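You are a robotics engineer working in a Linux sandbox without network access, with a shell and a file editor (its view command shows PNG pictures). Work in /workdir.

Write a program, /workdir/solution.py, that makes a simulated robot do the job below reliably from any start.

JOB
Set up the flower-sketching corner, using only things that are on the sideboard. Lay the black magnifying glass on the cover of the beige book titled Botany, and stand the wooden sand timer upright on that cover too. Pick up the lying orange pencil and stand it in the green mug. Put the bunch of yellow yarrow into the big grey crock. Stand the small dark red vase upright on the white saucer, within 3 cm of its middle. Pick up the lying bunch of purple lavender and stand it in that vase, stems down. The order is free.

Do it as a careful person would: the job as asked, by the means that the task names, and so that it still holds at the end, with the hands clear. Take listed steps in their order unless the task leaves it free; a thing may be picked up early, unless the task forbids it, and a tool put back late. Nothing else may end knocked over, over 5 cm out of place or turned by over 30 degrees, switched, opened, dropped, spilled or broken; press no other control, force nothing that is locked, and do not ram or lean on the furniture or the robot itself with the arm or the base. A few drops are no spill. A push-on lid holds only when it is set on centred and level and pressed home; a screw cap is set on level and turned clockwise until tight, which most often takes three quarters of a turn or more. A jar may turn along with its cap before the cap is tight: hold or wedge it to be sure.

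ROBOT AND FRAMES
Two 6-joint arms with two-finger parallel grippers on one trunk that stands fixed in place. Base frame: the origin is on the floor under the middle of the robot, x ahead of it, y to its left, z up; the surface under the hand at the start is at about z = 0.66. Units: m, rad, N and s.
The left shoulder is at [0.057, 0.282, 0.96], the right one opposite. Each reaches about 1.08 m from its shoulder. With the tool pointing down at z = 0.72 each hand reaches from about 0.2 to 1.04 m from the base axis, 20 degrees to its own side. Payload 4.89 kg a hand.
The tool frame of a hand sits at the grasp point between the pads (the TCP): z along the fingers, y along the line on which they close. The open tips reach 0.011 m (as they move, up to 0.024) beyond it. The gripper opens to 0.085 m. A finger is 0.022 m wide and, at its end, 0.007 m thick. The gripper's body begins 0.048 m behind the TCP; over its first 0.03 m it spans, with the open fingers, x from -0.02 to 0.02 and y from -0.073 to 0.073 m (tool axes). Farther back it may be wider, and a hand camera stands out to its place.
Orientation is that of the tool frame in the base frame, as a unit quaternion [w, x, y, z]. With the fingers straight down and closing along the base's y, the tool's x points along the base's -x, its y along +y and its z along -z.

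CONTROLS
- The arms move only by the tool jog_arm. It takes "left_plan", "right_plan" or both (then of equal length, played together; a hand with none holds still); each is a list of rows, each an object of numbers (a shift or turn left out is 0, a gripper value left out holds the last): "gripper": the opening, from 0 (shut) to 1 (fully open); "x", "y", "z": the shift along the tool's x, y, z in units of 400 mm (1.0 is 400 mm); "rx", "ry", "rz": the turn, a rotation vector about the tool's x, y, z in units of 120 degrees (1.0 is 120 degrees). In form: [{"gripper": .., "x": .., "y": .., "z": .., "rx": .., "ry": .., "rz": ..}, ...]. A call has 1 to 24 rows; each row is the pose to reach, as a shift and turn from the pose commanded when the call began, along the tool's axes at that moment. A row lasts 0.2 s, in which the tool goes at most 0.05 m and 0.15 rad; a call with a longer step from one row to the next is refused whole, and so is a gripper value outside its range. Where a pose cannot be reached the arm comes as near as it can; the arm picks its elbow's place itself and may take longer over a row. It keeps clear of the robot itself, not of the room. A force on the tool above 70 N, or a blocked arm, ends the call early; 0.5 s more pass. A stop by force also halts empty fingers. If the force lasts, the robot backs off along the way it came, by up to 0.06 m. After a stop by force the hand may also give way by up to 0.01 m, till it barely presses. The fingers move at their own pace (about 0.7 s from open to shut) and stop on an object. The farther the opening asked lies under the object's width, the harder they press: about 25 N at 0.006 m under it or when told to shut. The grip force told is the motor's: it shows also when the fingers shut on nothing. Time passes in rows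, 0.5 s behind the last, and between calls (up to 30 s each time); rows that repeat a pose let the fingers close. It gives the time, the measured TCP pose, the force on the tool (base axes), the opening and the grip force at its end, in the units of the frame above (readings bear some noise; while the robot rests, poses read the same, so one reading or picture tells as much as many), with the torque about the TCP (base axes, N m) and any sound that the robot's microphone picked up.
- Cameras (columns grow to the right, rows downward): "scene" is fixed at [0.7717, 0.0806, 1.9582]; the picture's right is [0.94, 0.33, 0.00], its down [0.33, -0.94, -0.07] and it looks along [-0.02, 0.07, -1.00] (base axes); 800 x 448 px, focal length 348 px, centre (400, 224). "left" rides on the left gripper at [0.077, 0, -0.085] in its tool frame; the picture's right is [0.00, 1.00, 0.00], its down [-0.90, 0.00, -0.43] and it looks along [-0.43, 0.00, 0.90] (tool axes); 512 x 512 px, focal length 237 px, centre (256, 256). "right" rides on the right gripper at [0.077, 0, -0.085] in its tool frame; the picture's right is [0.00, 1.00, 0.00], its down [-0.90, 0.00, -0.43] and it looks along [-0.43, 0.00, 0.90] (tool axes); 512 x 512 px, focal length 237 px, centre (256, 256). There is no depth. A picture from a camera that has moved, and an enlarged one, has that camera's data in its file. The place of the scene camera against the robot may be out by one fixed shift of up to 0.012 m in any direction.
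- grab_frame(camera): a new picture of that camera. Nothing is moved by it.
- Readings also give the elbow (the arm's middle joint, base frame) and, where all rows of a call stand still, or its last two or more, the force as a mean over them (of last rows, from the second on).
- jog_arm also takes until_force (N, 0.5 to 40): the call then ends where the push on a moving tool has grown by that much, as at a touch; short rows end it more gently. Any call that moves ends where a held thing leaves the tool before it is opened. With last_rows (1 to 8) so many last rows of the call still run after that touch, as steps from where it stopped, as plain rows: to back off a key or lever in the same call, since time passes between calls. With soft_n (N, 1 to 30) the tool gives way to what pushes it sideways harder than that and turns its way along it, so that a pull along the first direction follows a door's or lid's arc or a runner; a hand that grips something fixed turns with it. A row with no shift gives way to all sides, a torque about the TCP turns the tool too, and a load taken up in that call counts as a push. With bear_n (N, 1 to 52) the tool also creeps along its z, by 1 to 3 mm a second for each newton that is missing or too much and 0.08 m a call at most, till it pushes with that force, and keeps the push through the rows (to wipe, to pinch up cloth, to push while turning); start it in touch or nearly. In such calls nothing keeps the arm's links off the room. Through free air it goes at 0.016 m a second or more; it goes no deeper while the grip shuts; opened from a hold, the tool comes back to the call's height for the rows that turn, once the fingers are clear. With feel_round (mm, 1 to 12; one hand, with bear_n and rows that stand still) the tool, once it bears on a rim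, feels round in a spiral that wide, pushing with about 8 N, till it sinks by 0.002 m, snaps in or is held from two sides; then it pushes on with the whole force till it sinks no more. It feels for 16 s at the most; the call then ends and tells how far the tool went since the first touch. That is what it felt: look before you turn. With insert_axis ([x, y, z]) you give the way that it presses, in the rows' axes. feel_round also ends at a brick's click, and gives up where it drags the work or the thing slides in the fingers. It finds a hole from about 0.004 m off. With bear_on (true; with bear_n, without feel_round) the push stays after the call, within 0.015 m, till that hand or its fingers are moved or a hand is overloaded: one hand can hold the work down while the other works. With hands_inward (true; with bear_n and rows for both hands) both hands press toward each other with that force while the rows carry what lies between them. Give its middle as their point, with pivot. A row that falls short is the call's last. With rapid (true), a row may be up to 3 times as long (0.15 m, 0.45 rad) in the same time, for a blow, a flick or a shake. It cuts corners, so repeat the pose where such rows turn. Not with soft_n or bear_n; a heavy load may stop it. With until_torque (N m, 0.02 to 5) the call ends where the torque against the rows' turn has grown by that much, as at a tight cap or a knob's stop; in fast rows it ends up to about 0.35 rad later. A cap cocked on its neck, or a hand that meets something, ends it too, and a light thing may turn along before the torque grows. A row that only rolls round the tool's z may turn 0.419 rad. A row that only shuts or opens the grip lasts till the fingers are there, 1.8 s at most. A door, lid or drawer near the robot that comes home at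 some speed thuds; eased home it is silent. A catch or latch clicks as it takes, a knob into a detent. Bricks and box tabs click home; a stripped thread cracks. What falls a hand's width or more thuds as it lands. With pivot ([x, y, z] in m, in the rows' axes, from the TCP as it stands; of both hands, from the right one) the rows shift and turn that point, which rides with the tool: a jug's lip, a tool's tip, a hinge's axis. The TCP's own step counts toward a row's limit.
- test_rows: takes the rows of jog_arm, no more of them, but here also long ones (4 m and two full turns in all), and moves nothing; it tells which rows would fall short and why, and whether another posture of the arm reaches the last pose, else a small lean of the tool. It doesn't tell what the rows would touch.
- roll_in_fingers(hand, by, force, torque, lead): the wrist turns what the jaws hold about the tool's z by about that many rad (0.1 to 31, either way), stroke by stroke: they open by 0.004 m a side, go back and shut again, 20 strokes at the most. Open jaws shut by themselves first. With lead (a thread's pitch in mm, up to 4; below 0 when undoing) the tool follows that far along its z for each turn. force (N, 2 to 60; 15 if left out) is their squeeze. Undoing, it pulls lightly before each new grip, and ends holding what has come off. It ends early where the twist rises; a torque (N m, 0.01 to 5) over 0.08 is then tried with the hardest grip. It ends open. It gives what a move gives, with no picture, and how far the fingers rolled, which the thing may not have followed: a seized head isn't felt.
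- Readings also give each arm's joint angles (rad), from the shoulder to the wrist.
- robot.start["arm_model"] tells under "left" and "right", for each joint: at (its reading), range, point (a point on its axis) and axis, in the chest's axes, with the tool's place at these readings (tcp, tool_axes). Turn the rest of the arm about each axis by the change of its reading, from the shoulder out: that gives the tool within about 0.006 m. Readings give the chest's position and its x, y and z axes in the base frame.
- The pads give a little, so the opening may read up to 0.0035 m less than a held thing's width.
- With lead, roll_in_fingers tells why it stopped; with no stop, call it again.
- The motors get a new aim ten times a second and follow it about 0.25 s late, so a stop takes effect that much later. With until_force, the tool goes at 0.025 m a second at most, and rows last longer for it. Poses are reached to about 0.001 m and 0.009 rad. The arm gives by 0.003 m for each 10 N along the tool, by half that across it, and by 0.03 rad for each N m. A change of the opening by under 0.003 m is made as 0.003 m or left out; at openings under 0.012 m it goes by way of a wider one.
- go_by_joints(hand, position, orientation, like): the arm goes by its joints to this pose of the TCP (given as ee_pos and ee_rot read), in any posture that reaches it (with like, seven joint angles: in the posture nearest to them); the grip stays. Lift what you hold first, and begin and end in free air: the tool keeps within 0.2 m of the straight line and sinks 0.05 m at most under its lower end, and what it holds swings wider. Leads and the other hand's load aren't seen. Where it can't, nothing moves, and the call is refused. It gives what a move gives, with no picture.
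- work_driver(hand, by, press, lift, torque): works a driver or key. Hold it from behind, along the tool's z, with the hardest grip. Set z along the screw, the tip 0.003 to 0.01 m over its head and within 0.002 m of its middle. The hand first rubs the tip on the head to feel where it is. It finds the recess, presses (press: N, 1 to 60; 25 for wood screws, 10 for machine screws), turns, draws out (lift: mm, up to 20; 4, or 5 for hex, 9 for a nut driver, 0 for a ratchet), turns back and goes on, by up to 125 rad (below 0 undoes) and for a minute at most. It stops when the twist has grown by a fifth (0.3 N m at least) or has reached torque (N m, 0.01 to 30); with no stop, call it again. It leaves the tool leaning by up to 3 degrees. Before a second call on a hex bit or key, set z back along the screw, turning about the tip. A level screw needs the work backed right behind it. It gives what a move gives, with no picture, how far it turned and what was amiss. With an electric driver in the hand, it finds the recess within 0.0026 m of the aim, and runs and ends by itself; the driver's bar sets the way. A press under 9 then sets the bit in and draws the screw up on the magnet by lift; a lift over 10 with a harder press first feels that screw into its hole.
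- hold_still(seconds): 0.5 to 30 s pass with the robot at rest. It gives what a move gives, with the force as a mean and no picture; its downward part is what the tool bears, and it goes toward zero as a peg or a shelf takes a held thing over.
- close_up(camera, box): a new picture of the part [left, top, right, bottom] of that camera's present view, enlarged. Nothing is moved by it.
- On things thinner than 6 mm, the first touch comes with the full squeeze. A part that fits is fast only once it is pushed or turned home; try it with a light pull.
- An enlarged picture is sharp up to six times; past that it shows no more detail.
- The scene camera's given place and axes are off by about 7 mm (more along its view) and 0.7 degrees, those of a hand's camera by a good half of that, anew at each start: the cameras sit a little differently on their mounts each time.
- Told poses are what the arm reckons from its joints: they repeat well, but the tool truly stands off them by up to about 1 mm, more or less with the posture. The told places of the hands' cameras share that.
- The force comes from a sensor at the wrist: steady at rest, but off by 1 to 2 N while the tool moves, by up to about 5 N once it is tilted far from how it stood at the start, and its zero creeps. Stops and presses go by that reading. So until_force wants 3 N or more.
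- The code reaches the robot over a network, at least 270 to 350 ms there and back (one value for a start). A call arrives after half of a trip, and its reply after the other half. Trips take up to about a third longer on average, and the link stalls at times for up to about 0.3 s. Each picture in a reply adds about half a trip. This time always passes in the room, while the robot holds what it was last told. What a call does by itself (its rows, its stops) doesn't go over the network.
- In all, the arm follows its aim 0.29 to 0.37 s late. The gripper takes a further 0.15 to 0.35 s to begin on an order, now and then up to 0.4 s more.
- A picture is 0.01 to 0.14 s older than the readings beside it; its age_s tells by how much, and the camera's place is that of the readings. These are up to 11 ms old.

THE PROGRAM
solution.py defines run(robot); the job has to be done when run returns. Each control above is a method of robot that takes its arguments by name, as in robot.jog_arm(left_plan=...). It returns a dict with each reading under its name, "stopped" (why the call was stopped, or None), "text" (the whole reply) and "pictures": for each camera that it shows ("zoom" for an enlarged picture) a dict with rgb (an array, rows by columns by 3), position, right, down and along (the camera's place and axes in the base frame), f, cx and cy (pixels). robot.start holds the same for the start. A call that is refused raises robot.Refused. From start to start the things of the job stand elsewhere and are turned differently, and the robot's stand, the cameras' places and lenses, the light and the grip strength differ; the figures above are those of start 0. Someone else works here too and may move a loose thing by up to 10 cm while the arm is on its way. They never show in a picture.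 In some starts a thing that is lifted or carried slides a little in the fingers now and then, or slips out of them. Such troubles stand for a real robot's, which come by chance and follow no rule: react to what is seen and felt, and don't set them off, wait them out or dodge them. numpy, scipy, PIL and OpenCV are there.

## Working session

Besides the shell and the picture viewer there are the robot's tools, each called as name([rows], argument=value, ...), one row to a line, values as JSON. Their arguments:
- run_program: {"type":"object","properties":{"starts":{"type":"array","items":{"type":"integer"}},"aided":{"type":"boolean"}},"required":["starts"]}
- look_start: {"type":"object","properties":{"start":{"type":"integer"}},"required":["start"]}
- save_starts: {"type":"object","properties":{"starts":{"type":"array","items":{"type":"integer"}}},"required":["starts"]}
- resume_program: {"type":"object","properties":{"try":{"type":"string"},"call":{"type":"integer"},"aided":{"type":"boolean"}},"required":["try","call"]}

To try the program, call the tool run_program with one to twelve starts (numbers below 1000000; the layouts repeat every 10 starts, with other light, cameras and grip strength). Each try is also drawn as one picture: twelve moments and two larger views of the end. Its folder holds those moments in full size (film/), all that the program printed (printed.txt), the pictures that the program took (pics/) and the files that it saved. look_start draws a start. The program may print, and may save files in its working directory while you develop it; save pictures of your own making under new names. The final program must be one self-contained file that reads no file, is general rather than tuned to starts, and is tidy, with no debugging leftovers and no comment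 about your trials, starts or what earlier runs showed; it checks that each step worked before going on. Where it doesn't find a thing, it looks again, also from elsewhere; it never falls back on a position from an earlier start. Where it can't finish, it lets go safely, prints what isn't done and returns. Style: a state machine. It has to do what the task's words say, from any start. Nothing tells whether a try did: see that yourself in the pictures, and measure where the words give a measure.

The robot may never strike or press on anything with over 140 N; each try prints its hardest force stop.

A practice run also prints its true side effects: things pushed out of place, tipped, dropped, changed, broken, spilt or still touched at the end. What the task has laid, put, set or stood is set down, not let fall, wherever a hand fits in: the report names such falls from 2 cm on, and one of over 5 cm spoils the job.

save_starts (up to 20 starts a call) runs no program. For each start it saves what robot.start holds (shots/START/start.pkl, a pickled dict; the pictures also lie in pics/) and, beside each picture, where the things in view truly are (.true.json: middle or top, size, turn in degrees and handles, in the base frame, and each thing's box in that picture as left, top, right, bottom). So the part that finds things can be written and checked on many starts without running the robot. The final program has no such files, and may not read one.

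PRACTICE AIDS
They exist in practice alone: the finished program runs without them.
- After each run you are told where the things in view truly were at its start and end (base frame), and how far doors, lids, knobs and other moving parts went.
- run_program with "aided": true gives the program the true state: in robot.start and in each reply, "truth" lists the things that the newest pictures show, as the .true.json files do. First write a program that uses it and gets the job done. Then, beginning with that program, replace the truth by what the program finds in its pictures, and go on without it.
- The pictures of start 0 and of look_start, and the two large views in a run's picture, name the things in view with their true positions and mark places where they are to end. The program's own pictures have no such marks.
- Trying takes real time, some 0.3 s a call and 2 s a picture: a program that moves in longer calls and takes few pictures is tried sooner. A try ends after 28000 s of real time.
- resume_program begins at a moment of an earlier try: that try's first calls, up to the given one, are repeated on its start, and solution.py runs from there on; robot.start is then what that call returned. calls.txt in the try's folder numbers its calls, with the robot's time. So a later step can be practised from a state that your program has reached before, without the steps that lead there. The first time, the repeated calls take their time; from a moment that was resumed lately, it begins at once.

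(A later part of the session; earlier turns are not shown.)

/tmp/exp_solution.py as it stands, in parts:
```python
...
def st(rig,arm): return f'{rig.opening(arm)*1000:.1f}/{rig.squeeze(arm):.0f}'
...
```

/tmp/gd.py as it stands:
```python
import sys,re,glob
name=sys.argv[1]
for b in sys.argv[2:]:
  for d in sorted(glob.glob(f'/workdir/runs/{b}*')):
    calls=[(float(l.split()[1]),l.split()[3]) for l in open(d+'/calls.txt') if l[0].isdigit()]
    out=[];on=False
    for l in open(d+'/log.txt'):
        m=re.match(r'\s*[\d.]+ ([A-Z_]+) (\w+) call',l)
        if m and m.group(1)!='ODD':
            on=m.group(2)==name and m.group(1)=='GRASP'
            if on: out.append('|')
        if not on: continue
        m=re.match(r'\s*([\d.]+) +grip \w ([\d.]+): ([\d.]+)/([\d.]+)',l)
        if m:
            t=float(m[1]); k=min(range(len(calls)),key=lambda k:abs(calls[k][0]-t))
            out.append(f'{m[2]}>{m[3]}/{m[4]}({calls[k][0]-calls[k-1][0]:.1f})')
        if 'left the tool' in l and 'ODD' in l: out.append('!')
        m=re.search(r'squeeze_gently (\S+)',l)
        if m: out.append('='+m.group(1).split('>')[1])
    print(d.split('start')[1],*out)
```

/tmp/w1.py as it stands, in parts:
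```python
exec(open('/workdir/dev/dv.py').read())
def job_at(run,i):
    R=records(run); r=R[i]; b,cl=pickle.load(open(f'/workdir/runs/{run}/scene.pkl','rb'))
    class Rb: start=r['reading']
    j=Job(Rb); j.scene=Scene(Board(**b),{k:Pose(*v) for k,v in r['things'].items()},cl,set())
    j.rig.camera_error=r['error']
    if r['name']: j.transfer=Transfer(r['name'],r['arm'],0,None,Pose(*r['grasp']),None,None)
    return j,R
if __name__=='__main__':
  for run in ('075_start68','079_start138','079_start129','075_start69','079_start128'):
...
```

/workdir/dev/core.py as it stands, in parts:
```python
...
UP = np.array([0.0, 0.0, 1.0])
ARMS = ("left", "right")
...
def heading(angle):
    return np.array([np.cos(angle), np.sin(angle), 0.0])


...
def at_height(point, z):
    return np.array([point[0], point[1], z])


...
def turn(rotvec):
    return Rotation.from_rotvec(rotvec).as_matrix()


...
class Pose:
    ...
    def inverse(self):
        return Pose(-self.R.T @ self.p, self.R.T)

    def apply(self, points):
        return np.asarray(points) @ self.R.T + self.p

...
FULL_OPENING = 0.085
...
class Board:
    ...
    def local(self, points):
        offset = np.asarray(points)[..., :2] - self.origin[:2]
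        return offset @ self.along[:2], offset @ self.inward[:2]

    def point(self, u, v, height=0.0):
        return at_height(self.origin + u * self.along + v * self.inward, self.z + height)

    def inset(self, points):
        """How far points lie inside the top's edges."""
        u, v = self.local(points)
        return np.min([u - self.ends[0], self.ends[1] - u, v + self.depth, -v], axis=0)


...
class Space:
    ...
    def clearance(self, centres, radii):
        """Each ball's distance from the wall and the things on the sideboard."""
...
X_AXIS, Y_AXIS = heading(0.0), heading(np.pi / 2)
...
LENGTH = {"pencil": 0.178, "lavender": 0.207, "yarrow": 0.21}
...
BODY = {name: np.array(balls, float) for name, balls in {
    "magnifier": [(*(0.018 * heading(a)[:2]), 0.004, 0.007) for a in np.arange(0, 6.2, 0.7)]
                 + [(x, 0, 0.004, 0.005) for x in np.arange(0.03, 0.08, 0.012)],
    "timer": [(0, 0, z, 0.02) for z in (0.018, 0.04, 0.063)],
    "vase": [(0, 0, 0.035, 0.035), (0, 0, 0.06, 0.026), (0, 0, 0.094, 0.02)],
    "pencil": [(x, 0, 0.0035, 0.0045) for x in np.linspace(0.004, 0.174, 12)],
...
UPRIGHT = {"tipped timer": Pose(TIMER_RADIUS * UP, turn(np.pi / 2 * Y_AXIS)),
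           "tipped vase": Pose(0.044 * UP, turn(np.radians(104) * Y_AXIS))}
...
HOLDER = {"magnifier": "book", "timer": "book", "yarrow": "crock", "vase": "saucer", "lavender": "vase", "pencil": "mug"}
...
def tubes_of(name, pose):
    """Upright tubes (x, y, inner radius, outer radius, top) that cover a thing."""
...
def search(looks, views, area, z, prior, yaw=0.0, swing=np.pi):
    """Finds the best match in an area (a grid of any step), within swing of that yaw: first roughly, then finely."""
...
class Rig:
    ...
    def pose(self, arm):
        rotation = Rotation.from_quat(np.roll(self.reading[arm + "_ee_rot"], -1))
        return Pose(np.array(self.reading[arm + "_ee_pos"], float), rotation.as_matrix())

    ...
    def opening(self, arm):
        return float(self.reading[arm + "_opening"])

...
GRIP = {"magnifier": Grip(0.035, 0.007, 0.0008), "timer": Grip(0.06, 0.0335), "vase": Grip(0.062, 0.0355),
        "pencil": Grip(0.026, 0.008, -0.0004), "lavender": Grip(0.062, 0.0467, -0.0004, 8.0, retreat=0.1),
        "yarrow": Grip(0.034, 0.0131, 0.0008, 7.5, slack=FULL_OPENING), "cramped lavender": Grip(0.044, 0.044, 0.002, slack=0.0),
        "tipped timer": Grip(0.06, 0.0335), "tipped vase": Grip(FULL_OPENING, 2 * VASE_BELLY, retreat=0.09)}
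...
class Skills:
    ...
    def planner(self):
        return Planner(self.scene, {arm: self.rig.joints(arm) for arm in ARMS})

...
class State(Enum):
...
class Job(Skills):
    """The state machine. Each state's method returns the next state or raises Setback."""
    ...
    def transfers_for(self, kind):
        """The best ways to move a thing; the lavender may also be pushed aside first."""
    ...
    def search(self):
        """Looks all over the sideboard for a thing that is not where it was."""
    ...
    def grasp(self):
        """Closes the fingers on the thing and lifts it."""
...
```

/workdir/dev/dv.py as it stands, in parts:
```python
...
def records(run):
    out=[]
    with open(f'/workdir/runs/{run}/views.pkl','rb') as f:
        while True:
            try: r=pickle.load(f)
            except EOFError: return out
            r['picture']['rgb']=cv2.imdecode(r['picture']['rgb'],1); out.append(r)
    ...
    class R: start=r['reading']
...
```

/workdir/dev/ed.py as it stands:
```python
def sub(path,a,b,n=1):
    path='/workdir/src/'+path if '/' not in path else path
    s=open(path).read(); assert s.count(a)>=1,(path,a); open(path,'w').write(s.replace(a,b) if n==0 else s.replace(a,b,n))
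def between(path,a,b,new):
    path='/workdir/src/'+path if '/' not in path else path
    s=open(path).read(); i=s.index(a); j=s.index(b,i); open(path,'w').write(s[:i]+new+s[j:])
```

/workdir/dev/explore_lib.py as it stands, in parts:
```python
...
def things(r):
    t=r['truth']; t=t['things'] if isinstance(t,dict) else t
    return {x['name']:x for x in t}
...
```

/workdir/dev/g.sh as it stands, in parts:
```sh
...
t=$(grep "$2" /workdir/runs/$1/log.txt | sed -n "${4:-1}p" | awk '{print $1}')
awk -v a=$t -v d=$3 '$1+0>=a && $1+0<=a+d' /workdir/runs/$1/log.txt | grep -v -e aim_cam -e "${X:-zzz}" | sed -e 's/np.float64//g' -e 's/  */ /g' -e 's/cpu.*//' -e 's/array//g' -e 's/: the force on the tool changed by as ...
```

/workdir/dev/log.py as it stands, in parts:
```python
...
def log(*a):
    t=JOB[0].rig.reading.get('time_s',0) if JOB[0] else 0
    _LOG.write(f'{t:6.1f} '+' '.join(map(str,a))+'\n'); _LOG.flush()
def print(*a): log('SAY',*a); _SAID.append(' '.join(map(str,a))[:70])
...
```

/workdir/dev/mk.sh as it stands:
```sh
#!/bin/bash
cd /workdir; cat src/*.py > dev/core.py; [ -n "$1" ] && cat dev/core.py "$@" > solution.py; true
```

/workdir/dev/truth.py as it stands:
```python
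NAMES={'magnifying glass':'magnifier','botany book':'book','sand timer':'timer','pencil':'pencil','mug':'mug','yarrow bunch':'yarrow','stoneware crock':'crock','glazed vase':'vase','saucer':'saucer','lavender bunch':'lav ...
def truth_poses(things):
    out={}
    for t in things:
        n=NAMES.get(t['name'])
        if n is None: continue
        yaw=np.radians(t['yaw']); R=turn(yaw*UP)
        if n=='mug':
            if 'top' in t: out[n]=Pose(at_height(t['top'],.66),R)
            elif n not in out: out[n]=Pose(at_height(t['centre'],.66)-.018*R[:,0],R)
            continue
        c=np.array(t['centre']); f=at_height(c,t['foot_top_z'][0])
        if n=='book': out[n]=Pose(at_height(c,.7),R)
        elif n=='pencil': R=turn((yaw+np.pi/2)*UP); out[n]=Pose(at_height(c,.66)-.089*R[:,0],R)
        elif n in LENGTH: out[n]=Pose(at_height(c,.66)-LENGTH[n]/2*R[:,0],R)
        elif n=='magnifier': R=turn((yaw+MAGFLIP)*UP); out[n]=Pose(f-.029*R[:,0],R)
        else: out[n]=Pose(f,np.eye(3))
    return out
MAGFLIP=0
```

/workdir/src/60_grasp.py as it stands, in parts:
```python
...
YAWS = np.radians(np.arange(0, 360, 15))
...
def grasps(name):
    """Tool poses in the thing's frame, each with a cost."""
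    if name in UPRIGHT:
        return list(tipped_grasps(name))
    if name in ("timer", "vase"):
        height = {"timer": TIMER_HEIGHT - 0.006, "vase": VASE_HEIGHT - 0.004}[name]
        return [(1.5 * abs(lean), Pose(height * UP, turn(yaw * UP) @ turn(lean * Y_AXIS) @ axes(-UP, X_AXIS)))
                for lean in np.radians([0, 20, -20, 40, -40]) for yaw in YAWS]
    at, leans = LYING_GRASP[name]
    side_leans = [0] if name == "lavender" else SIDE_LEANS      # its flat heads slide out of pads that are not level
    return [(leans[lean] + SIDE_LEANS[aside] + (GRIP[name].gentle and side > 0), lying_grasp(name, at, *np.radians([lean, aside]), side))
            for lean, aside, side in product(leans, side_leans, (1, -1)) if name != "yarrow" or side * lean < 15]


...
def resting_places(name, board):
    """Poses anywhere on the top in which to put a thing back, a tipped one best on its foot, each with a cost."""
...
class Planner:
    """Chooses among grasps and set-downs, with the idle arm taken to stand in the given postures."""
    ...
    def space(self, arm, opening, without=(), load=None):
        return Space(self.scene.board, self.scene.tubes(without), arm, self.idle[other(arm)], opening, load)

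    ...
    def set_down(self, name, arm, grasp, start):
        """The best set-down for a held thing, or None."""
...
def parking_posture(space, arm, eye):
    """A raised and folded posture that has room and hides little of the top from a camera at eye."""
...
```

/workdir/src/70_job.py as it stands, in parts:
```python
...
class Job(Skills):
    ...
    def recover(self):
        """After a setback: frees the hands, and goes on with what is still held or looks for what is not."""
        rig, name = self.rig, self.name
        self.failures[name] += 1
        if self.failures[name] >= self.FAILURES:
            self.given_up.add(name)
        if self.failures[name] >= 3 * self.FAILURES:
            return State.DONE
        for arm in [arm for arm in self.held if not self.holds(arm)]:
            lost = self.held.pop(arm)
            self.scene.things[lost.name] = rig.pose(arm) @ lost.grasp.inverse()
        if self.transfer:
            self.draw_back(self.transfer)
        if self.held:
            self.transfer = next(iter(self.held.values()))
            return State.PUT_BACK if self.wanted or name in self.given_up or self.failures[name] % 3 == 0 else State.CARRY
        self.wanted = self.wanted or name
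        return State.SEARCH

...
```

```bash
cd /workdir; awk '$1+0>=165 && $1+0<=235' runs/084_start151/log.txt | cut -c1-170 | sed 's/np.float64//g'; cat > /tmp/x11.py <<'EOF'
_sv=Job.survey
def _sv2(s):
    r=_sv(s)
    for n in list(HOLDER):
        if n not in ('vase','lavender'): HOLDER.pop(n)
    return r
Job.survey=_sv2
Job.review=lambda s: State.DONE
Job.SECONDS=330
EOF
bash dev/mk.sh dev/truth.py dev/log.py /tmp/x11.py
```

```text
 165.6     see yarrow #25x1 0.64/0.68 [0.369 0.218 0.66 ] -47 find_near
 168.5 GRASP yarrow call 73
 170.3     see yarrow #26x1 0.69/0.54 [0.368 0.219 0.66 ] -48 match_in_place
 174.0    ODD 77 jog_arm ['stopped in row 5 (right hand): the force on the tool changed by as much as was asked']
 177.0     feel_for_top 0.0015
 177.0     see yarrow #27x1 0.69/0.48 [0.368 0.219 0.66 ] -48 match_in_place
 179.4     grip r 9.5: 13.2/6.5
 180.7     squeeze_gently 9.5>13.2/6.0
 184.1     holds (True, 0.0132, 6.2)
 184.1 CARRY yarrow call 83
 185.9    ODD 85 jog_arm ['stopped in row 1 (right hand): the held thing left the tool']
 187.1 SAY carry: stopped in row 1 (right hand): the held thing left the tool; the commanded pose is now the measured one
 187.1 RECOVER yarrow call 85
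 190.4     grip r 6.4: 8.1/8.6
 191.7     holds (True, 0.0081, 8.9)
 191.7 CARRY yarrow call 88
 191.7    ODD 89 jog_arm ['stopped in row 9 (right hand): the held thing left the tool']
 194.4 SAY carry: stopped in row 9 (right hand): the held thing left the tool; the commanded pose is now the measured one
 194.4 RECOVER yarrow call 89
 197.5     grip r 3.3: 7.3/9.1
 198.8     holds (True, 0.0073, 8.4)
 198.8 CARRY yarrow call 92
 202.8    ODD 94 jog_arm ['heard: thu', 'stopped in row 4 (right hand): the held thing left the tool']
 204.4 SAY carry: stopped in row 4 (right hand): the held thing left the tool; the commanded pose is now the measured one
 204.4 RECOVER yarrow call 94
 207.9     grip r 0.2: 0.0/21.6
 209.2     holds (False, 0.0, 21.4)
 211.0     grip r 34.0: 34.0/0.1
 214.9 SEARCH yarrow call 99
 220.4     see yarrow #31x4 0.27/1.00 [0.677 0.185 0.66 ] 137 find_anywhere
 220.4     see yarrow #31x4 0.28/0.93 [0.324 0.252 0.7  ] 124 find_anywhere
 233.0     aim_camera True
```

```bash
cd /workdir; cat > /tmp/e5.py <<'EOF'
exec(open('/workdir/dev/ed.py').read())
sub('70_job.py','''            self.transfer = next(iter(self.held.values()))
            return State.PUT_BACK if self.wanted or name in self.given_up or self.failures[name] % 3 == 0 else State.CARRY''',
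'''            self.transfer = next(iter(self.held.values()))
            slipping = rig.opening(self.transfer.arm) < 0.75 * GRIP[self.transfer.name].width
            hopeless = slipping or self.wanted or name in self.given_up or self.failures[name] % 3 == 0
            return State.PUT_BACK if hopeless else State.CARRY''')
EOF
python3 /tmp/e5.py; bash dev/mk.sh dev/truth.py dev/log.py /tmp/x11.py; awk '$1+0>=233 && $1+0<=300' runs/084_start151/log.txt | cut -c1-130 | head -24
```

```text
 233.0     aim_camera True
 236.5     aim_camera True
 240.7     aim_camera True
 240.7     see yarrow #34x7 0.24/1.00 [ 1.085 -0.221  0.66 ] 149 find_anywhere
 240.7     see yarrow #34x7 0.24/1.00 [ 1.057 -0.209  0.7  ] 149 find_anywhere
 257.5     aim_camera True
 260.1     aim_camera True
 264.4     aim_camera True
 264.4     see yarrow #37x10 0.24/1.00 [0.327 0.257 0.66 ] 122 find_anywhere
 264.4     see yarrow #37x10 0.23/1.00 [ 1.055 -0.209  0.7  ] 148 find_anywhere
 264.4     area yellow scene #39 0.4
 264.4     area yellow scene #39 0.4
 275.6     grip r 85.0: 85.3/0.0
 278.6     aim_camera True
 278.6     area yellow right #41 6.5
 278.6     area yellow right #41 6.7
 278.6   end search None cpu 24.6
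 278.6 CHOOSE yarrow call 123
 278.6   plan vase right flip 1.0 cost 1.4 lean 20 side -1.0 down [ 0.5058 -0.124   0.774 ] cpu 0.1
 278.6 APPROACH vase call 123
 286.5     see vase #42x1 0.43/1.00 [0.79  0.004 0.66 ] 0 find_near
 288.6 GRASP vase call 128
 290.3     see vase #43x1 0.34/1.00 [0.788 0.006 0.66 ] 0 match_in_place
 293.7     see vase #44x1 0.23/1.00 [0.784 0.006 0.66 ] 0 match_in_place
```

run_program(starts=[8,18,28,38,48,68,148,178], aided=true)

```text
start 8: the program ran to its end; ended at 226 s after 94 calls; force stops 0; side effects: cut lavender was dropped, not set down; picture: runs/085_start8/film.png
truly, at the start (base frame, m): magnifying glass middle [0.691, -0.126, 0.664], turned 154.0 degrees; botany book middle [0.809, -0.272, 0.696], turned -36.0 degrees; sand timer middle [0.879, 0.053, 0.7], turned 141.0 degrees; pencil middle [0.312, 0.127, 0.664], turned 45.0 degrees; mug top [0.443, 0.47, 0.667], turned 152.0 degrees; yarrow bunch middle [0.471, 0.176, 0.678], turned -49.0 degrees; stoneware crock middle [0.938, -0.077, 0.779], turned -45.0 degrees; glazed vase middle [0.788, 0.003, 0.715], turned 177.0 degrees; saucer middle [0.561, -0.022, 0.669], turned 129.0 degrees; lavender bunch middle [0.702, 0.225, 0.671], turned -25.0 degrees; red vase top [0.788, 0.003, 0.665], turned 177.0 degrees
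truly, at the end (base frame, m): magnifying glass middle [0.691, -0.126, 0.664], turned 154.0 degrees; botany book middle [0.809, -0.272, 0.696], turned -36.0 degrees; sand timer middle [0.879, 0.053, 0.7], turned 141.0 degrees; pencil middle [0.312, 0.127, 0.664], turned 45.0 degrees; mug top [0.443, 0.47, 0.667], turned 152.0 degrees; yarrow bunch middle [0.472, 0.179, 0.678], turned -50.0 degrees; stoneware crock middle [0.938, -0.077, 0.779], turned -45.0 degrees; glazed vase middle [0.56, -0.021, 0.72], turned 164.0 degrees; saucer middle [0.561, -0.022, 0.669], turned 129.0 degrees; lavender bunch middle [0.554, 0.089, 0.664], turned -146.0 degrees; red vase top [0.56, -0.021, 0.67], turned 164.0 degrees
carry: stopped in row 14 (right hand): the held thing left the tool; t | Not done: the lavender stands in the vase

start 18: the program ran to its end; ended at 231 s after 99 calls; force stops 0; side effects: none; picture: runs/085_start18/film.png
truly, at the start (base frame, m): magnifying glass middle [0.691, -0.126, 0.664], turned 154.0 degrees; botany book middle [0.809, -0.272, 0.696], turned -36.0 degrees; sand timer middle [0.879, 0.053, 0.7], turned 141.0 degrees; pencil middle [0.312, 0.127, 0.664], turned 45.0 degrees; mug top [0.443, 0.47, 0.667], turned 152.0 degrees; yarrow bunch middle [0.471, 0.176, 0.678], turned -49.0 degrees; stoneware crock middle [0.938, -0.077, 0.779], turned -45.0 degrees; glazed vase middle [0.788, 0.003, 0.715], turned 177.0 degrees; saucer middle [0.561, -0.022, 0.669], turned 129.0 degrees; lavender bunch middle [0.702, 0.225, 0.671], turned -25.0 degrees
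truly, at the end (base frame, m): magnifying glass middle [0.691, -0.126, 0.664], turned 154.0 degrees; botany book middle [0.809, -0.272, 0.696], turned -36.0 degrees; sand timer middle [0.879, 0.053, 0.7], turned 141.0 degrees; pencil middle [0.312, 0.127, 0.664], turned 45.0 degrees; mug top [0.443, 0.47, 0.667], turned 152.0 degrees; yarrow bunch middle [0.471, 0.176, 0.678], turned -49.0 degrees; stoneware crock middle [0.938, -0.077, 0.779], turned -45.0 degrees; glazed vase middle [0.556, -0.026, 0.72], turned -178.0 degrees; saucer middle [0.561, -0.022, 0.669], turned 129.0 degrees; lavender bunch middle [0.559, -0.032, 0.779], turned 112.0 degrees; red vase top [0.556, -0.026, 0.67], turned -178.0 degrees; tea plant book middle [0.809, -0.272, 0.687], turned -45.0 degrees; field notebook middle [0.809, -0.272, 0.677], turned -44.0 degrees; wild herb book middle [0.809, -0.272, 0.666], turned -53.0 degrees

start 28: the program ran to its end; ended at 333 s after 150 calls; force stops 0; side effects: none; picture: runs/085_start28/film.png
truly, at the start (base frame, m): magnifying glass middle [0.691, -0.126, 0.664], turned 154.0 degrees; botany book middle [0.809, -0.272, 0.696], turned -36.0 degrees; sand timer middle [0.879, 0.053, 0.7], turned 141.0 degrees; pencil middle [0.312, 0.127, 0.664], turned 45.0 degrees; mug top [0.443, 0.47, 0.667], turned 152.0 degrees; yarrow bunch middle [0.471, 0.176, 0.678], turned -49.0 degrees; stoneware crock middle [0.938, -0.077, 0.779], turned -45.0 degrees; glazed vase middle [0.788, 0.003, 0.715], turned 177.0 degrees; saucer middle [0.561, -0.022, 0.669], turned 129.0 degrees; lavender bunch middle [0.702, 0.225, 0.671], turned -25.0 degrees
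truly, at the end (base frame, m): magnifying glass middle [0.691, -0.126, 0.664], turned 154.0 degrees; botany book middle [0.809, -0.272, 0.696], turned -36.0 degrees; sand timer middle [0.879, 0.053, 0.7], turned 141.0 degrees; pencil middle [0.312, 0.127, 0.664], turned 45.0 degrees; mug top [0.443, 0.47, 0.667], turned 152.0 degrees; yarrow bunch middle [0.471, 0.176, 0.678], turned -49.0 degrees; stoneware crock middle [0.938, -0.077, 0.779], turned -45.0 degrees; glazed vase middle [0.561, -0.021, 0.72], turned 166.0 degrees; saucer middle [0.561, -0.022, 0.669], turned 129.0 degrees; lavender bunch middle [0.566, -0.026, 0.782], turned -147.0 degrees; red vase top [0.561, -0.021, 0.67], turned 166.0 degrees; tea plant book middle [0.809, -0.272, 0.687], turned -45.0 degrees; field notebook middle [0.809, -0.272, 0.677], turned -44.0 degrees; wild herb book middle [0.809, -0.272, 0.666], turned -53.0 degrees
grasp: stopped in row 4 (left hand): the held thing left the tool; the | grasp: stopped in row 4 (right hand): the held thing left the tool; th

start 38: the program ran to its end; ended at 252 s after 104 calls; force stops 0; side effects: none; picture: runs/085_start38/film.png
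truly, at the start (base frame, m): magnifying glass middle [0.691, -0.126, 0.664], turned 154.0 degrees; botany book middle [0.809, -0.272, 0.696], turned -36.0 degrees; sand timer middle [0.879, 0.053, 0.7], turned 141.0 degrees; pencil middle [0.312, 0.127, 0.664], turned 45.0 degrees; mug top [0.443, 0.47, 0.667], turned 152.0 degrees; yarrow bunch middle [0.471, 0.176, 0.678], turned -49.0 degrees; stoneware crock middle [0.938, -0.077, 0.779], turned -45.0 degrees; glazed vase middle [0.788, 0.003, 0.715], turned 177.0 degrees; saucer middle [0.561, -0.022, 0.669], turned 129.0 degrees; lavender bunch middle [0.702, 0.225, 0.671], turned -25.0 degrees
truly, at the end (base frame, m): magnifying glass middle [0.691, -0.126, 0.664], turned 154.0 degrees; botany book middle [0.809, -0.272, 0.696], turned -36.0 degrees; sand timer middle [0.879, 0.053, 0.7], turned 141.0 degrees; pencil middle [0.312, 0.127, 0.664], turned 45.0 degrees; mug top [0.443, 0.47, 0.667], turned 152.0 degrees; yarrow bunch middle [0.471, 0.176, 0.678], turned -49.0 degrees; stoneware crock middle [0.938, -0.077, 0.779], turned -45.0 degrees; glazed vase middle [0.56, -0.021, 0.72], turned 161.0 degrees; saucer middle [0.561, -0.022, 0.669], turned 129.0 degrees; lavender bunch middle [0.563, -0.026, 0.779], turned 177.0 degrees; red vase top [0.56, -0.021, 0.67], turned 161.0 degrees; tea plant book middle [0.809, -0.272, 0.687], turned -45.0 degrees; field notebook middle [0.809, -0.272, 0.677], turned -44.0 degrees; wild herb book middle [0.809, -0.272, 0.666], turned -53.0 degrees

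start 48: the program ran to its end; ended at 237 s after 103 calls; force stops 0; side effects: none; picture: runs/085_start48/film.png
truly, at the start (base frame, m): magnifying glass middle [0.691, -0.126, 0.664], turned 154.0 degrees; botany book middle [0.809, -0.272, 0.696], turned -36.0 degrees; sand timer middle [0.879, 0.053, 0.7], turned 141.0 degrees; pencil middle [0.312, 0.127, 0.664], turned 45.0 degrees; mug top [0.443, 0.47, 0.667], turned 152.0 degrees; yarrow bunch middle [0.471, 0.176, 0.678], turned -49.0 degrees; stoneware crock middle [0.938, -0.077, 0.779], turned -45.0 degrees; glazed vase middle [0.788, 0.003, 0.715], turned 177.0 degrees; saucer middle [0.561, -0.022, 0.669], turned 129.0 degrees; lavender bunch middle [0.702, 0.225, 0.671], turned -25.0 degrees; red vase top [0.788, 0.003, 0.665], turned 177.0 degrees
truly, at the end (base frame, m): magnifying glass middle [0.691, -0.126, 0.664], turned 154.0 degrees; botany book middle [0.809, -0.272, 0.696], turned -36.0 degrees; sand timer middle [0.879, 0.053, 0.7], turned 141.0 degrees; pencil middle [0.312, 0.127, 0.664], turned 45.0 degrees; mug top [0.443, 0.47, 0.667], turned 152.0 degrees; yarrow bunch middle [0.471, 0.176, 0.678], turned -49.0 degrees; stoneware crock middle [0.938, -0.077, 0.779], turned -45.0 degrees; glazed vase middle [0.558, -0.022, 0.72], turned 160.0 degrees; saucer middle [0.561, -0.022, 0.669], turned 129.0 degrees; lavender bunch middle [0.562, -0.028, 0.779], turned -167.0 degrees; red vase top [0.558, -0.022, 0.67], turned 160.0 degrees; tea plant book middle [0.809, -0.272, 0.687], turned -45.0 degrees; field notebook middle [0.809, -0.272, 0.677], turned -44.0 degrees; wild herb book middle [0.809, -0.272, 0.666], turned -53.0 degrees

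start 68: the program ran to its end; ended at 285 s after 126 calls; force stops 0; side effects: none; picture: runs/085_start68/film.png
truly, at the start (base frame, m): magnifying glass middle [0.691, -0.126, 0.664], turned 154.0 degrees; botany book middle [0.809, -0.272, 0.696], turned -36.0 degrees; sand timer middle [0.879, 0.053, 0.7], turned 141.0 degrees; pencil middle [0.312, 0.127, 0.664], turned 45.0 degrees; yarrow bunch middle [0.471, 0.176, 0.678], turned -49.0 degrees; stoneware crock middle [0.938, -0.077, 0.779], turned -45.0 degrees; glazed vase middle [0.788, 0.003, 0.715], turned 177.0 degrees; saucer middle [0.561, -0.022, 0.669], turned 129.0 degrees; lavender bunch middle [0.702, 0.225, 0.671], turned -25.0 degrees
truly, at the end (base frame, m): magnifying glass middle [0.691, -0.126, 0.664], turned 154.0 degrees; botany book middle [0.809, -0.272, 0.696], turned -36.0 degrees; sand timer middle [0.879, 0.053, 0.7], turned 141.0 degrees; pencil middle [0.312, 0.127, 0.664], turned 45.0 degrees; mug top [0.443, 0.47, 0.667], turned 152.0 degrees; yarrow bunch middle [0.471, 0.176, 0.678], turned -49.0 degrees; stoneware crock middle [0.938, -0.077, 0.779], turned -45.0 degrees; glazed vase middle [0.56, -0.022, 0.72], turned 171.0 degrees; saucer middle [0.561, -0.022, 0.669], turned 129.0 degrees; lavender bunch middle [0.557, -0.027, 0.781], turned 88.0 degrees; red vase top [0.56, -0.022, 0.67], turned 171.0 degrees; tea plant book middle [0.809, -0.272, 0.687], turned -45.0 degrees; field notebook middle [0.809, -0.272, 0.677], turned -44.0 degrees; wild herb book middle [0.809, -0.272, 0.666], turned -53.0 degrees
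grasp: stopped in row 4 (right hand): the held thing left the tool; th

start 148: the program ran to its end; ended at 330 s after 134 calls; force stops 0; side effects: none; picture: runs/085_start148/film.png
truly, at the start (base frame, m): magnifying glass middle [0.691, -0.126, 0.664], turned 154.0 degrees; botany book middle [0.809, -0.272, 0.696], turned -36.0 degrees; sand timer middle [0.879, 0.053, 0.7], turned 141.0 degrees; pencil middle [0.312, 0.127, 0.664], turned 45.0 degrees; mug top [0.443, 0.47, 0.667], turned 152.0 degrees; yarrow bunch middle [0.471, 0.176, 0.678], turned -49.0 degrees; stoneware crock middle [0.938, -0.077, 0.779], turned -45.0 degrees; glazed vase middle [0.788, 0.003, 0.715], turned 177.0 degrees; saucer middle [0.561, -0.022, 0.669], turned 129.0 degrees; lavender bunch middle [0.702, 0.225, 0.671], turned -25.0 degrees
truly, at the end (base frame, m): magnifying glass middle [0.691, -0.126, 0.664], turned 154.0 degrees; botany book middle [0.809, -0.272, 0.696], turned -36.0 degrees; sand timer middle [0.879, 0.053, 0.7], turned 141.0 degrees; pencil middle [0.312, 0.127, 0.664], turned 45.0 degrees; mug top [0.443, 0.47, 0.667], turned 152.0 degrees; yarrow bunch middle [0.471, 0.176, 0.678], turned -49.0 degrees; stoneware crock middle [0.959, -0.123, 0.779], turned -45.0 degrees; glazed vase middle [0.559, -0.023, 0.72], turned 159.0 degrees; saucer middle [0.561, -0.022, 0.669], turned 129.0 degrees; lavender bunch middle [0.561, -0.031, 0.789], turned -127.0 degrees
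set_down: the thing has left the fingers

start 178: the program ran to its end; ended at 163 s after 66 calls; force stops 0; side effects: red vase tipped; red vase was dropped, not set down; glazed vase was let fall 6 cm into its place; picture: runs/085_start178/film.png
truly, at the start (base frame, m): magnifying glass middle [0.691, -0.126, 0.664], turned 154.0 degrees; botany book middle [0.809, -0.272, 0.696], turned -36.0 degrees; sand timer middle [0.879, 0.053, 0.7], turned 141.0 degrees; pencil middle [0.312, 0.127, 0.664], turned 45.0 degrees; mug top [0.443, 0.47, 0.667], turned 152.0 degrees; yarrow bunch middle [0.471, 0.176, 0.678], turned -49.0 degrees; stoneware crock middle [0.938, -0.077, 0.779], turned -45.0 degrees; glazed vase middle [0.788, 0.003, 0.715], turned 177.0 degrees; saucer middle [0.561, -0.022, 0.669], turned 129.0 degrees; lavender bunch middle [0.702, 0.225, 0.671], turned -25.0 degrees
truly, at the end (base frame, m): magnifying glass middle [0.691, -0.126, 0.664], turned 154.0 degrees; botany book middle [0.809, -0.272, 0.696], turned -36.0 degrees; sand timer middle [0.879, 0.053, 0.7], turned 141.0 degrees; pencil middle [0.312, 0.127, 0.664], turned 45.0 degrees; mug top [0.443, 0.47, 0.667], turned 152.0 degrees; yarrow bunch middle [0.471, 0.176, 0.678], turned -49.0 degrees; stoneware crock middle [0.938, -0.077, 0.779], turned -45.0 degrees; glazed vase middle [0.82, 0.091, 0.695], turned 164.0 degrees; saucer middle [0.561, -0.022, 0.669], turned 129.0 degrees; lavender bunch middle [0.702, 0.225, 0.671], turned -25.0 degrees; red vase top [0.803, 0.044, 0.687], turned 164.0 degrees
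grasp: stopped in row 4 (left hand): the held thing left the tool; the | grasp: stopped in row 4 (left hand): the held thing left the tool; the | Not done: the vase stands on the saucer | Not done: the lavender stands in the vase
```

```bash
cd /workdir; for s in 8 148; do echo == $s; awk '/plan cramped/{p=1} p' runs/085_start$s/log.txt | grep -v -e 'aim_camera True' -e 'as much as' -e RECOVER -e CHOOSE -e 'match_in'| sed 's/np.float64//g; s/  */ /g' | cut -c1-150 | head -48; done; echo == 178;  awk '/plan vase/{p=1} p' runs/085_start178/log.txt | grep -v -e 'aim_camera True' -e 'as much as' -e RECOVER | sed 's/np.float64//g; s/  */ /g' | cut -c1-150 | head -48;  python3 /tmp/gd.py lavender 085
```

```text
== 8
 116.3 plan cramped lavender right flip 1.0 cost 2.9 lean 10 side -1.0 down [0.6771 0.148 0.6841] cpu 0.1
 116.3 APPROACH cramped lavender call 44
 133.3 see lavender #19x1 0.69/1.00 [0.607 0.27 0.66 ] -25 find_near
 136.3 SLIDE cramped lavender call 51
 145.2 feel_for_top 0.0016
 153.9 SEARCH cramped lavender call 60
 161.9 see lavender #25x4 0.67/1.00 [0.585 0.219 0.66 ] -19 find_anywhere
 161.9 plan lavender right flip 1.0 cost 4.5 lean 0 side 1.0 down [ 0.5667 -0.028 0.836 ] cpu 0.3
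 161.9 APPROACH lavender call 66
 176.8 see lavender #26x1 0.69/1.00 [0.589 0.217 0.66 ] -19 find_near
 180.8 end approach ([0.685, 0.185, 0.671], -19.0, 2) cpu 0.9
 180.8 GRASP lavender call 72
 190.2 feel_for_top 0.0014
 193.1 grip r 43.5: 47.3/11.2
 194.5 squeeze_gently 43.5>47.3/10.8
 198.1 holds (True, 0.0473, 11.0)
 198.1 end grasp ([0.684, 0.186, 0.74], -19.0, 2) cpu 0.5
 198.1 CARRY lavender call 82
 204.0 ODD 84 jog_arm ['stopped in row 14 (right hand): the held thing left the tool']
 207.6 end carry ([0.554, 0.089, 0.664], -146.0, 174) cpu 0.1
 207.6 SAY carry: stopped in row 14 (right hand): the held thing left the tool; the commanded pose is now the measured one
 211.3 grip r 40.4: 40.3/0.1
 212.7 holds (False, 0.0403, 0.1)
 214.4 grip r 62.0: 62.3/0.0
 219.4 end recover ([0.554, 0.089, 0.664], -146.0, 174) cpu 0.0
 219.4 SEARCH lavender call 89
 224.0 see lavender #32x4 0.64/1.00 [0.638 0.148 0.66 ] -146 find_anywhere
 224.0 end search ([0.554, 0.089, 0.664], -146.0, 174) cpu 2.3
 224.0 SAY Not done: the lavender stands in the vase
== 148
 113.2 plan cramped lavender right flip 1.0 cost 3.0 lean 10 side -1.0 down [0.6791 0.1469 0.6841] cpu 0.1
 113.2 APPROACH cramped lavender call 44
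 128.5 see lavender #19x1 0.72/1.00 [0.608 0.27 0.66 ] -25 find_near
 132.3 SLIDE cramped lavender call 50
 141.4 feel_for_top 0.0012
 151.0 SEARCH cramped lavender call 59
 160.1 see lavender #25x4 0.69/1.00 [0.576 0.193 0.66 ] -16 find_anywhere
 160.1 plan lavender right flip 1.0 cost 4.0 lean 0 side 1.0 down [ 0.5681 -0.0264 0.836 ] cpu 0.2
 160.1 APPROACH lavender call 66
 176.3 see lavender #26x1 0.70/1.00 [0.577 0.192 0.66 ] -16 find_near
 178.7 end approach ([0.676, 0.163, 0.671], -17.0, 2) cpu 0.8
 178.7 GRASP lavender call 72
 188.0 feel_for_top 0.001
 191.2 grip r 43.1: 46.4/10.6
 192.5 squeeze_gently 43.1>46.4/10.8
 196.2 holds (True, 0.0464, 10.5)
 196.2 end grasp ([0.676, 0.164, 0.741], -16.0, 2) cpu 0.5
 196.2 CARRY lavender call 82
 209.1 holds (True, 0.0464, 10.6)
 209.1 end carry ([0.56, -0.021, 0.91], 121.0, 88) cpu 0.1
 209.1 ALIGN lavender call 85
 210.8 grip l 85.0: 85.2/0.0
 214.9 see end #30x1 0.34/1.00 [-0.169 -0.004 0. ] 3 sight_lower_end
 220.2 see end #32x1 0.48/1.00 [-0.17 0.002 0. ] 1 sight_lower_end
 220.2 holds (True, 0.0464, 9.8)
 220.2 see end #32x1 0.33/1.00 [-0.169 -0.004 0. ] 3 sight_lower_end
 220.2 see end #32x1 0.48/1.00 [-0.17 0.002 0. ] 1 sight_lower_end
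 220.2 hang 2 shift in tool [-1.7 -3.1 4.2] turn 3.3 eyes [(122, (0.3)), (-170, (0.3))]
 220.2 see vase #32x2 0.47/1.00 [ 0.558 -0.017 0.667] -15 find_near
 223.8 see end #34x1 0.48/1.00 [-0.168 -0. 0. ] 2 sight_lower_end
 223.8 hang 1 shift in tool [-2.2 -0.2 -0.5] turn 1.8 eyes [(-170, (0.3))]
 223.8 see vase #34x1 0.56/1.00 [ 0.559 -0.019 0.667] -15 find_near
 226.7 end align ([0.561, -0.027, 0.914], -161.0, 89) cpu 2.2
 226.7 SET_DOWN lavender call 96
 235.2 holds (True, 0.0464, 9.9)
 236.7 ODD 100 jog_arm ['stopped in row 5 (right hand): the held thing left the tool']
 246.1 grip r 40.0: 39.3/0.2
 247.4 holds (False, 0.0393, 0.2)
 247.4 end set_down ([0.556, -0.025, 0.79], 152.0, 85) cpu 0.0
 247.4 SAY set_down: the thing has left the fingers
 250.9 grip r 36.9: 36.4/0.2
 252.2 holds (False, 0.0364, 0.5)
 253.8 grip r 62.0: 62.1/0.1
 258.8 end recover ([0.561, -0.031, 0.789], -127.0, 90) cpu 0.0
 258.8 SEARCH lavender call 108
 268.4 see lavender #38x4 0.33/1.00 [0.402 0.254 0.66 ] -47 find_anywhere
 268.4 see lavender #38x4 0.34/1.00 [0.41 0.25 0.7 ] -47 find_anywhere
 268.4 see lavender #38x4 0.33/1.00 [0.402 0.254 0.66 ] -47 find_anywhere
== 178
 44.5 plan vase left flip 1.0 cost 1.0 lean 0 side -1.0 down [ 0.56 -0.0224 0.774 ] cpu 0.1
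 44.5 APPROACH vase call 22
 86.4 see vase #13x1 0.62/1.00 [0.787 0.002 0.66 ] 0 find_near
 88.4 end approach ([0.788, 0.003, 0.715], 177.0, 0) cpu 0.2
 88.4 GRASP vase call 28
 90.3 see vase #14x1 0.55/1.00 [0.787 0.002 0.66 ] 0 match_in_place
 94.0 see vase #15x1 0.51/1.00 [0.787 0.001 0.66 ] 0 match_in_place
 96.8 grip l 0.0: 34.4/36.7
 98.5 ODD 35 jog_arm ['stopped in row 4 (left hand): the held thing left the tool']
 100.2 end grasp ([0.789, 0.002, 0.716], -180.0, 1) cpu 0.2
 100.2 SAY grasp: stopped in row 4 (left hand): the held thing left the tool; the commanded pose is now the measured one
 100.2 holds (False, 0.0228, 1.2)
 102.1 grip l 62.0: 62.0/0.0
 105.8 end recover ([0.788, 0.001, 0.715], -180.0, 0) cpu 0.0
 105.8 SEARCH vase call 37
 115.8 see vase #19x4 0.67/1.00 [ 0.789 -0. 0.66 ] 0 find_anywhere
 115.8 end search ([0.788, 0.001, 0.715], -180.0, 0) cpu 0.6
 115.8 CHOOSE vase call 44
 115.8 plan vase left flip 1.0 cost 1.0 lean 0 side -1.0 down [ 0.56 -0.0224 0.774 ] cpu 0.2
 115.8 APPROACH vase call 44
 128.0 see vase #20x1 0.61/1.00 [ 0.788 -0. 0.66 ] 0 find_near
 129.6 end approach ([0.788, 0.001, 0.715], -180.0, 0) cpu 0.2
 129.6 GRASP vase call 49
 131.5 see vase #21x1 0.55/1.00 [ 0.787 -0. 0.66 ] 0 match_in_place
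 135.1 see vase #22x1 0.51/1.00 [ 0.788 -0.001 0.66 ] 0 match_in_place
 137.8 grip l 0.0: 34.4/37.0
 139.5 ODD 56 jog_arm ['stopped in row 4 (left hand): the held thing left the tool']
 141.3 end grasp ([0.818, 0.084, 0.695], 159.0, 94) cpu 0.1
 141.3 SAY grasp: stopped in row 4 (left hand): the held thing left the tool; the commanded pose is now the measured one
 141.3 holds (False, 0.0, 28.9)
 143.2 grip l 62.0: 62.4/0.1
 147.0 end recover ([0.82, 0.091, 0.695], 164.0, 81) cpu 0.0
 147.0 SEARCH vase call 58
 161.4 see vase #26x4 0.29/1.00 [0.394 0.474 0.66 ] 0 find_anywhere
 161.4 see vase #26x4 0.23/1.00 [0.438 0.424 0.7 ] 0 find_anywhere
 161.4 see tipped vase #26x4 0.57/1.00 [0.803 0.042 0.66 ] 70 find_anywhere
 161.4 end search ([0.82, 0.091, 0.695], 164.0, 81) cpu 2.0
 161.4 CHOOSE vase call 66
 161.4 SAY Not done: the vase stands on the saucer
 161.4 SAY Not done: the lavender stands in the vase
148 | 43.1>46.4/10.6(2.9) =46.4/10.8
178
18 | 42.5>47.2/8.3(2.9) =47.2/8.3
28 | 43.1>46.7/10.2(2.5) =46.7/10.7 ! | 43.1>46.7/9.2(2.7) =46.7/9.5
38 | 43.0>46.7/9.9(2.8) =46.7/9.6
48 | 43.1>46.4/11.1(2.7) =46.4/10.7
68 | 43.3>46.9/10.9(2.2) =46.9/10.9 ! | 43.3>46.5/9.3(2.0) =46.5/9.8
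8 | 43.5>47.3/11.2(2.6) =47.3/10.8
```

```bash
cd /workdir; cat > /tmp/lv.py <<'EOF'
import glob,re,collections,sys
for name in ('lavender','yarrow','vase','timer','pencil','magnifier'):
  T=collections.defaultdict(lambda:collections.Counter()); ex=[]
  for d in sorted(glob.glob('/workdir/runs/0[5-8]*/log.txt')):
    key=None; st=None
    for l in open(d):
        m=re.search(r'plan (.*?) (left|right) flip (\S+) cost (\S+) lean (\d+) side (\S+)',l)
        if m: key=(int(m[5]),int(float(m[6]))) if m[1]==name else None; lost=False; 
        m=re.match(r'\s*[\d.]+ ([A-Z_]+) ',l)
        if m and m[1] not in('ODD','SAY'): st=m[1]
        if key is None: continue
        if 'squeeze_gently' in l or (st=='GRASP' and re.search(r'grip \w 0.0:',l)): T[key]['n']+=1
        if 'SAY' in l and ('left the' in l) and not lost:
            T[key][st]+=1; lost=True
            if st!='GRASP': ex.append(d.split('/')[3].replace('_start','/')+st[:2])
  print(name,{k:dict(v) for k,v in sorted(T.items()) if v},ex)
EOF
python3 /tmp/lv.py; grep -h "plan lavender" runs/085_*/log.txt | cut -c1-90
```

```text
lavender {(0, 1): {'n': 9, 'CARRY': 2, 'SET_DOWN': 1, 'GRASP': 2}, (3, 1): {'n': 3, 'CARRY': 1}, (9, 1): {'n': 1}, (10, -1): {'n': 31, 'CARRY': 2, 'GRASP': 1}, (10, 1): {'n': 1, 'SET_DOWN': 1}, (11, -1): {'n': 1}, (13, -1): {'n': 4, 'SET_DOWN': 1}, (20, -1): {'n': 32, 'CARRY': 1, 'GRASP': 1, 'SET_DOWN': 1}, (31, 1): {'n': 1, 'CARRY': 1}} ['052/23CA', '056/50CA', '056/50CA', '056/50CA', '075/66SE', '079/121CA', '079/138CA', '081/148SE', '084/158SE', '085/148SE', '085/8CA']
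yarrow {(30, -1): {'n': 16, 'GRASP': 1}, (40, -1): {'n': 35, 'CARRY': 1}} ['084/151CA']
vase {(0, -1): {'n': 56, 'GRASP': 7}, (0, 1): {'n': 7, 'GRASP': 1}, (20, -1): {'n': 12, 'GRASP': 1}} []
timer {(0, -1): {'n': 32}, (20, -1): {'n': 31}, (40, 1): {'n': 1}} []
pencil {(0, -1): {'n': 34}, (0, 1): {'n': 5}, (10, -1): {'n': 19}, (20, -1): {'n': 2}} []
magnifier {(0, -1): {'n': 22, 'GRASP': 1}, (0, 1): {'n': 36, 'CARRY': 1}} ['075/68CA']
 160.1   plan lavender right flip 1.0 cost 4.0 lean 0 side 1.0 down [ 0.5681 -0.0264  0.83
 328.6   plan lavender right flip 1.0 cost 4.0 lean 0 side 1.0 down [ 0.5671 -0.0355  0.83
 145.4   plan lavender right flip 1.0 cost 4.1 lean 0 side 1.0 down [ 0.5681 -0.0317  0.83
 230.3   plan lavender right flip 1.0 cost 4.1 lean 2 side 1.0 down [ 0.5664 -0.031   0.84
 196.5   plan lavender right flip 1.0 cost 4.0 lean 0 side 1.0 down [ 0.5674 -0.0281  0.83
 250.3   plan lavender right flip 1.0 cost 4.0 lean 0 side 1.0 down [ 0.5674 -0.0281  0.83
 168.7   plan lavender right flip 1.0 cost 4.1 lean 0 side 1.0 down [ 0.5673 -0.028   0.83
 251.8   plan lavender right flip 1.0 cost 4.1 lean 1 side 1.0 down [ 0.5648 -0.0343  0.84
 155.3   plan lavender right flip 1.0 cost 4.6 lean 0 side 1.0 down [ 0.5675 -0.0273  0.83
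 236.8   plan lavender right flip 1.0 cost 4.6 lean 2 side 1.0 down [ 0.5635 -0.0324  0.84
 145.2   plan lavender right flip 1.0 cost 4.0 lean 0 side 1.0 down [ 0.5684 -0.0296  0.83
 201.5   plan lavender right flip 1.0 cost 3.6 lean 10 side -1.0 down [ 0.5535 -0.0328  0.
 284.4   plan lavender right flip 1.0 cost 3.6 lean 10 side -1.0 down [ 0.546  -0.0379  0.
 161.9   plan lavender right flip 1.0 cost 4.5 lean 0 side 1.0 down [ 0.5667 -0.028   0.83
```

```bash
cd /workdir; for f in runs/0[5-8]*/log.txt; do awk -v f=$f '/GRASP vase/{g=1} /^ *[0-9.]+ (CARRY|CHOOSE)/{g=0} g&&/left the tool/&&/SAY/{s=1} s&&/end recover/{print f,$0; s=0}' $f; done | cut -c6-120; sed -i 's/(GRIP\[name\].gentle and side > 0), lying_grasp/flipped * (side > 0), lying_grasp/; s/^    side_leans = \[0\] if name == "lavender"/    flipped = {"lavender": 2.5, "yarrow": 1.0}.get(name, 0.0)\n&/' src/60_grasp.py; sed -n '/^def grasps/,/^def stood/p' src/60_grasp.py; bash dev/mk.sh
cat > /tmp/t13.py <<'EOF'
exec(open('/workdir/dev/dv.py').read())
exec(open('/tmp/w1.py').read().split("if __name__")[0])
rng=np.random.default_rng(1); kind=sys.argv[1]; name=kind.split()[-1]; spread=float(sys.argv[2]); tot=ok=0
for s in range(150,160):
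    run=f'084_start{s}'; R=records(run); i=[k for k,r in enumerate(R) if r['state']=='approach' and r['name'] and r['name'].endswith(name)][0]
    line=f'{s}'
    j,_=job_at(run,i); base=dict(j.scene.things); j.name=name
    j.parking={a:parking_posture(j.planner().space(a,FULL_OPENING),a,np.array([.77,.08,1.96])) for a in ARMS}
    for trial in range(int(sys.argv[3])):
        sc=j.scene; sc.things=dict(base); sc.placed=set(list(HOLDER)[:list(HOLDER).index(name)]); home=sc.things.pop([k for k in base if k.endswith(name)][0])
        if 'pencil'!=name and name not in('timer',): pass
        mid=home.apply(BODY[name][:,:3].mean(0)); hold=sc.things[HOLDER[name]].p
        while True:
            Rz=turn(rng.uniform(0,7)*UP); c=mid+(rng.random()*(hold-mid) if kind in HOLDER else 0)+rng.normal(0,spread,3); P=Pose(at_height(c-Rz@BODY[kind][:,:3].mean(0),.66),Rz)
            B=P.apply(BODY[kind][:,:3]); sp=Planner(sc,j.parking).space('left',.05)
            if sp.clearance(B,BODY[kind][:,3]).min()>-0.003 and sc.board.inset(B.mean(0))>0.0: break
        sc.things[kind]=P; k=kind; res=''; j.attempts[name]=1
        for _ in range(3):
            ts=j.transfers_for(k)
            if not ts: res+='X'; break
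            t=ts[0]; j.attempts[name]+=1; del sc.things[k]; k=t.name; Q=sc.things[k]=t.set_down.pose@t.grasp.inverse()
            if k in HOLDER or (k in UPRIGHT and (Q@UPRIGHT[k]).R[2,2]>.9): res+='o'; break
            res+='-'
        tot+=1; ok+=res[-1]=='o'; line+=' '+res
        if res[-1]!='o':
            near=min((np.hypot(*(np.array(tubes_of(n,p))[:,None,:2]-B[:,:2]).T).T.__sub__(np.array(tubes_of(n,p))[:,3:4]).min(),n) for n,p in sc.things.items() if n!=k)
            line+=f'(v{sc.board.local(B.mean(0))[1]:.2f} {near[1][:4]}{near[0]:.2f})'
    print(line,flush=True)
print(kind,ok,tot)
EOF
timeout 280 python3 /tmp/t13.py "tipped vase" 0.05 5 > /tmp/a.txt & timeout 280 python3 /tmp/t13.py lavender 0.04 8; wait; cat /tmp/a.txt
```

```text
079_start125/log.txt  242.1   end recover ([0.597, -0.21, 0.715], 7.0, 0) cpu 0.0
081_start149/log.txt  250.6   end recover ([0.703, -0.081, 0.691], -30.0, 104) cpu 0.0
085_start178/log.txt  105.8   end recover ([0.788, 0.001, 0.715], -180.0, 0) cpu 0.0
085_start178/log.txt  147.0   end recover ([0.82, 0.091, 0.695], 164.0, 81) cpu 0.0
085_start28/log.txt  104.8   end recover ([0.787, -0.001, 0.715], -179.0, 0) cpu 0.0
def grasps(name):
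    """Tool poses in the thing's frame, each with a cost."""
    if name in UPRIGHT:
        return list(tipped_grasps(name))
    if name in ("timer", "vase"):
        height = {"timer": TIMER_HEIGHT - 0.006, "vase": VASE_HEIGHT - 0.004}[name]
        return [(1.5 * abs(lean), Pose(height * UP, turn(yaw * UP) @ turn(lean * Y_AXIS) @ axes(-UP, X_AXIS)))
                for lean in np.radians([0, 20, -20, 40, -40]) for yaw in YAWS]
    at, leans = LYING_GRASP[name]
    flipped = {"lavender": 2.5, "yarrow": 1.0}.get(name, 0.0)
    side_leans = [0] if name == "lavender" else SIDE_LEANS      # its flat heads slide out of pads that are not level
    return [(leans[lean] + SIDE_LEANS[aside] + flipped * (side > 0), lying_grasp(name, at, *np.radians([lean, aside]), side))
            for lean, aside, side in product(leans, side_leans, (1, -1)) if name != "yarrow" or side * lean < 15]


def stood(name, foot, yaw, lean):
150 o o o o o o o o
151 o o o o o o o o
152 o o o o o o o o
153 o o o o o o o o
154 o o o o o o o o
155 o -o o o o o X(v-0.17 sauc0.02) o
156 o o o o o o X(v-0.27 sauc0.02) o
157 o o o o o o o o
158 o o o o o o -o -o
159 o o o o o o o o
lavender 78 80
150 o o o o o
151 ---(v-0.07 croc0.09) ---(v-0.18 croc0.12) -o X(v-0.02 croc0.03) o
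152 o o o o o
153 ---(v-0.07 lave0.10) -o o -o -o
154 o o o o o
155 o o ---(v-0.21 sauc0.08) o o
156 ---(v-0.15 croc0.06) o ---(v-0.18 croc0.07) -o ---(v-0.04 lave0.13)
157 o o o ---(v-0.11 lave0.10) o
158 o o -o o ---(v-0.19 croc0.07)
159 X(v-0.15 croc0.06) -o o o o
tipped vase 39 50
```

```bash
cd /workdir; cat > /tmp/e6.py <<'EOF'
exec(open('/workdir/dev/ed.py').read())
between('60_grasp.py','def resting_places','    body, poses = BODY','''def resting_places(name, board):
    """Poses anywhere on the top in which to put a thing back, each with a cost.

    A tipped thing goes on its foot or else, to be stood up from there, with its upper end away from the wall.
    """
    spots = [board.point(u, v) for u in np.arange(board.ends[0] + 0.2, board.ends[1] - 0.2, 0.07) for v in (-0.17, -0.25, -0.33)]
    if name in UPRIGHT:
        turns = [(0.0, turn(yaw * UP) @ UPRIGHT[name].R.T) for yaw in YAWS[::2]]
        turns += [(8 + 3 * heading(yaw) @ board.inward, turn(yaw * UP)) for yaw in YAWS[::2]]
    else:
        rises = (0.0, 0.3, -0.3, 0.7) if name in LENGTH else (0.0,)
        turns = [(3 * abs(rise), turn(yaw * UP) @ turn(-rise * Y_AXIS)) for yaw in YAWS[::2] for rise in rises]
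''')
EOF
python3 /tmp/e6.py; bash dev/mk.sh;  timeout 400 python3 /tmp/t13.py "tipped vase" 0.05 5 > /tmp/a.txt & timeout 400 python3 /tmp/t13.py "tipped timer" 0.04 4; wait; cat /tmp/a.txt
```

```text
150 o o o o
151 -o -o -o -o
152 X(v-0.02 lave0.14) o o -o
153 o o o o
154 -o o -o X(v-0.06 croc0.03)
155 o o -o o
156 o -o X(v-0.02 vase0.12) o
157 o o o o
158 o o X(v-0.05 croc0.05) X(v-0.06 vase0.05)
159 o o -o -o
tipped timer 35 40
150 o o o o o
151 -o -o -o X(v-0.02 croc0.03) o
152 o o o o o
153 -o -o o -o -o
154 o o o o o
155 o o -o o o
156 -o o -o -o -o
157 o o o -o o
158 o o -o o -o
159 X(v-0.15 croc0.06) -o o o o
tipped vase 48 50
```

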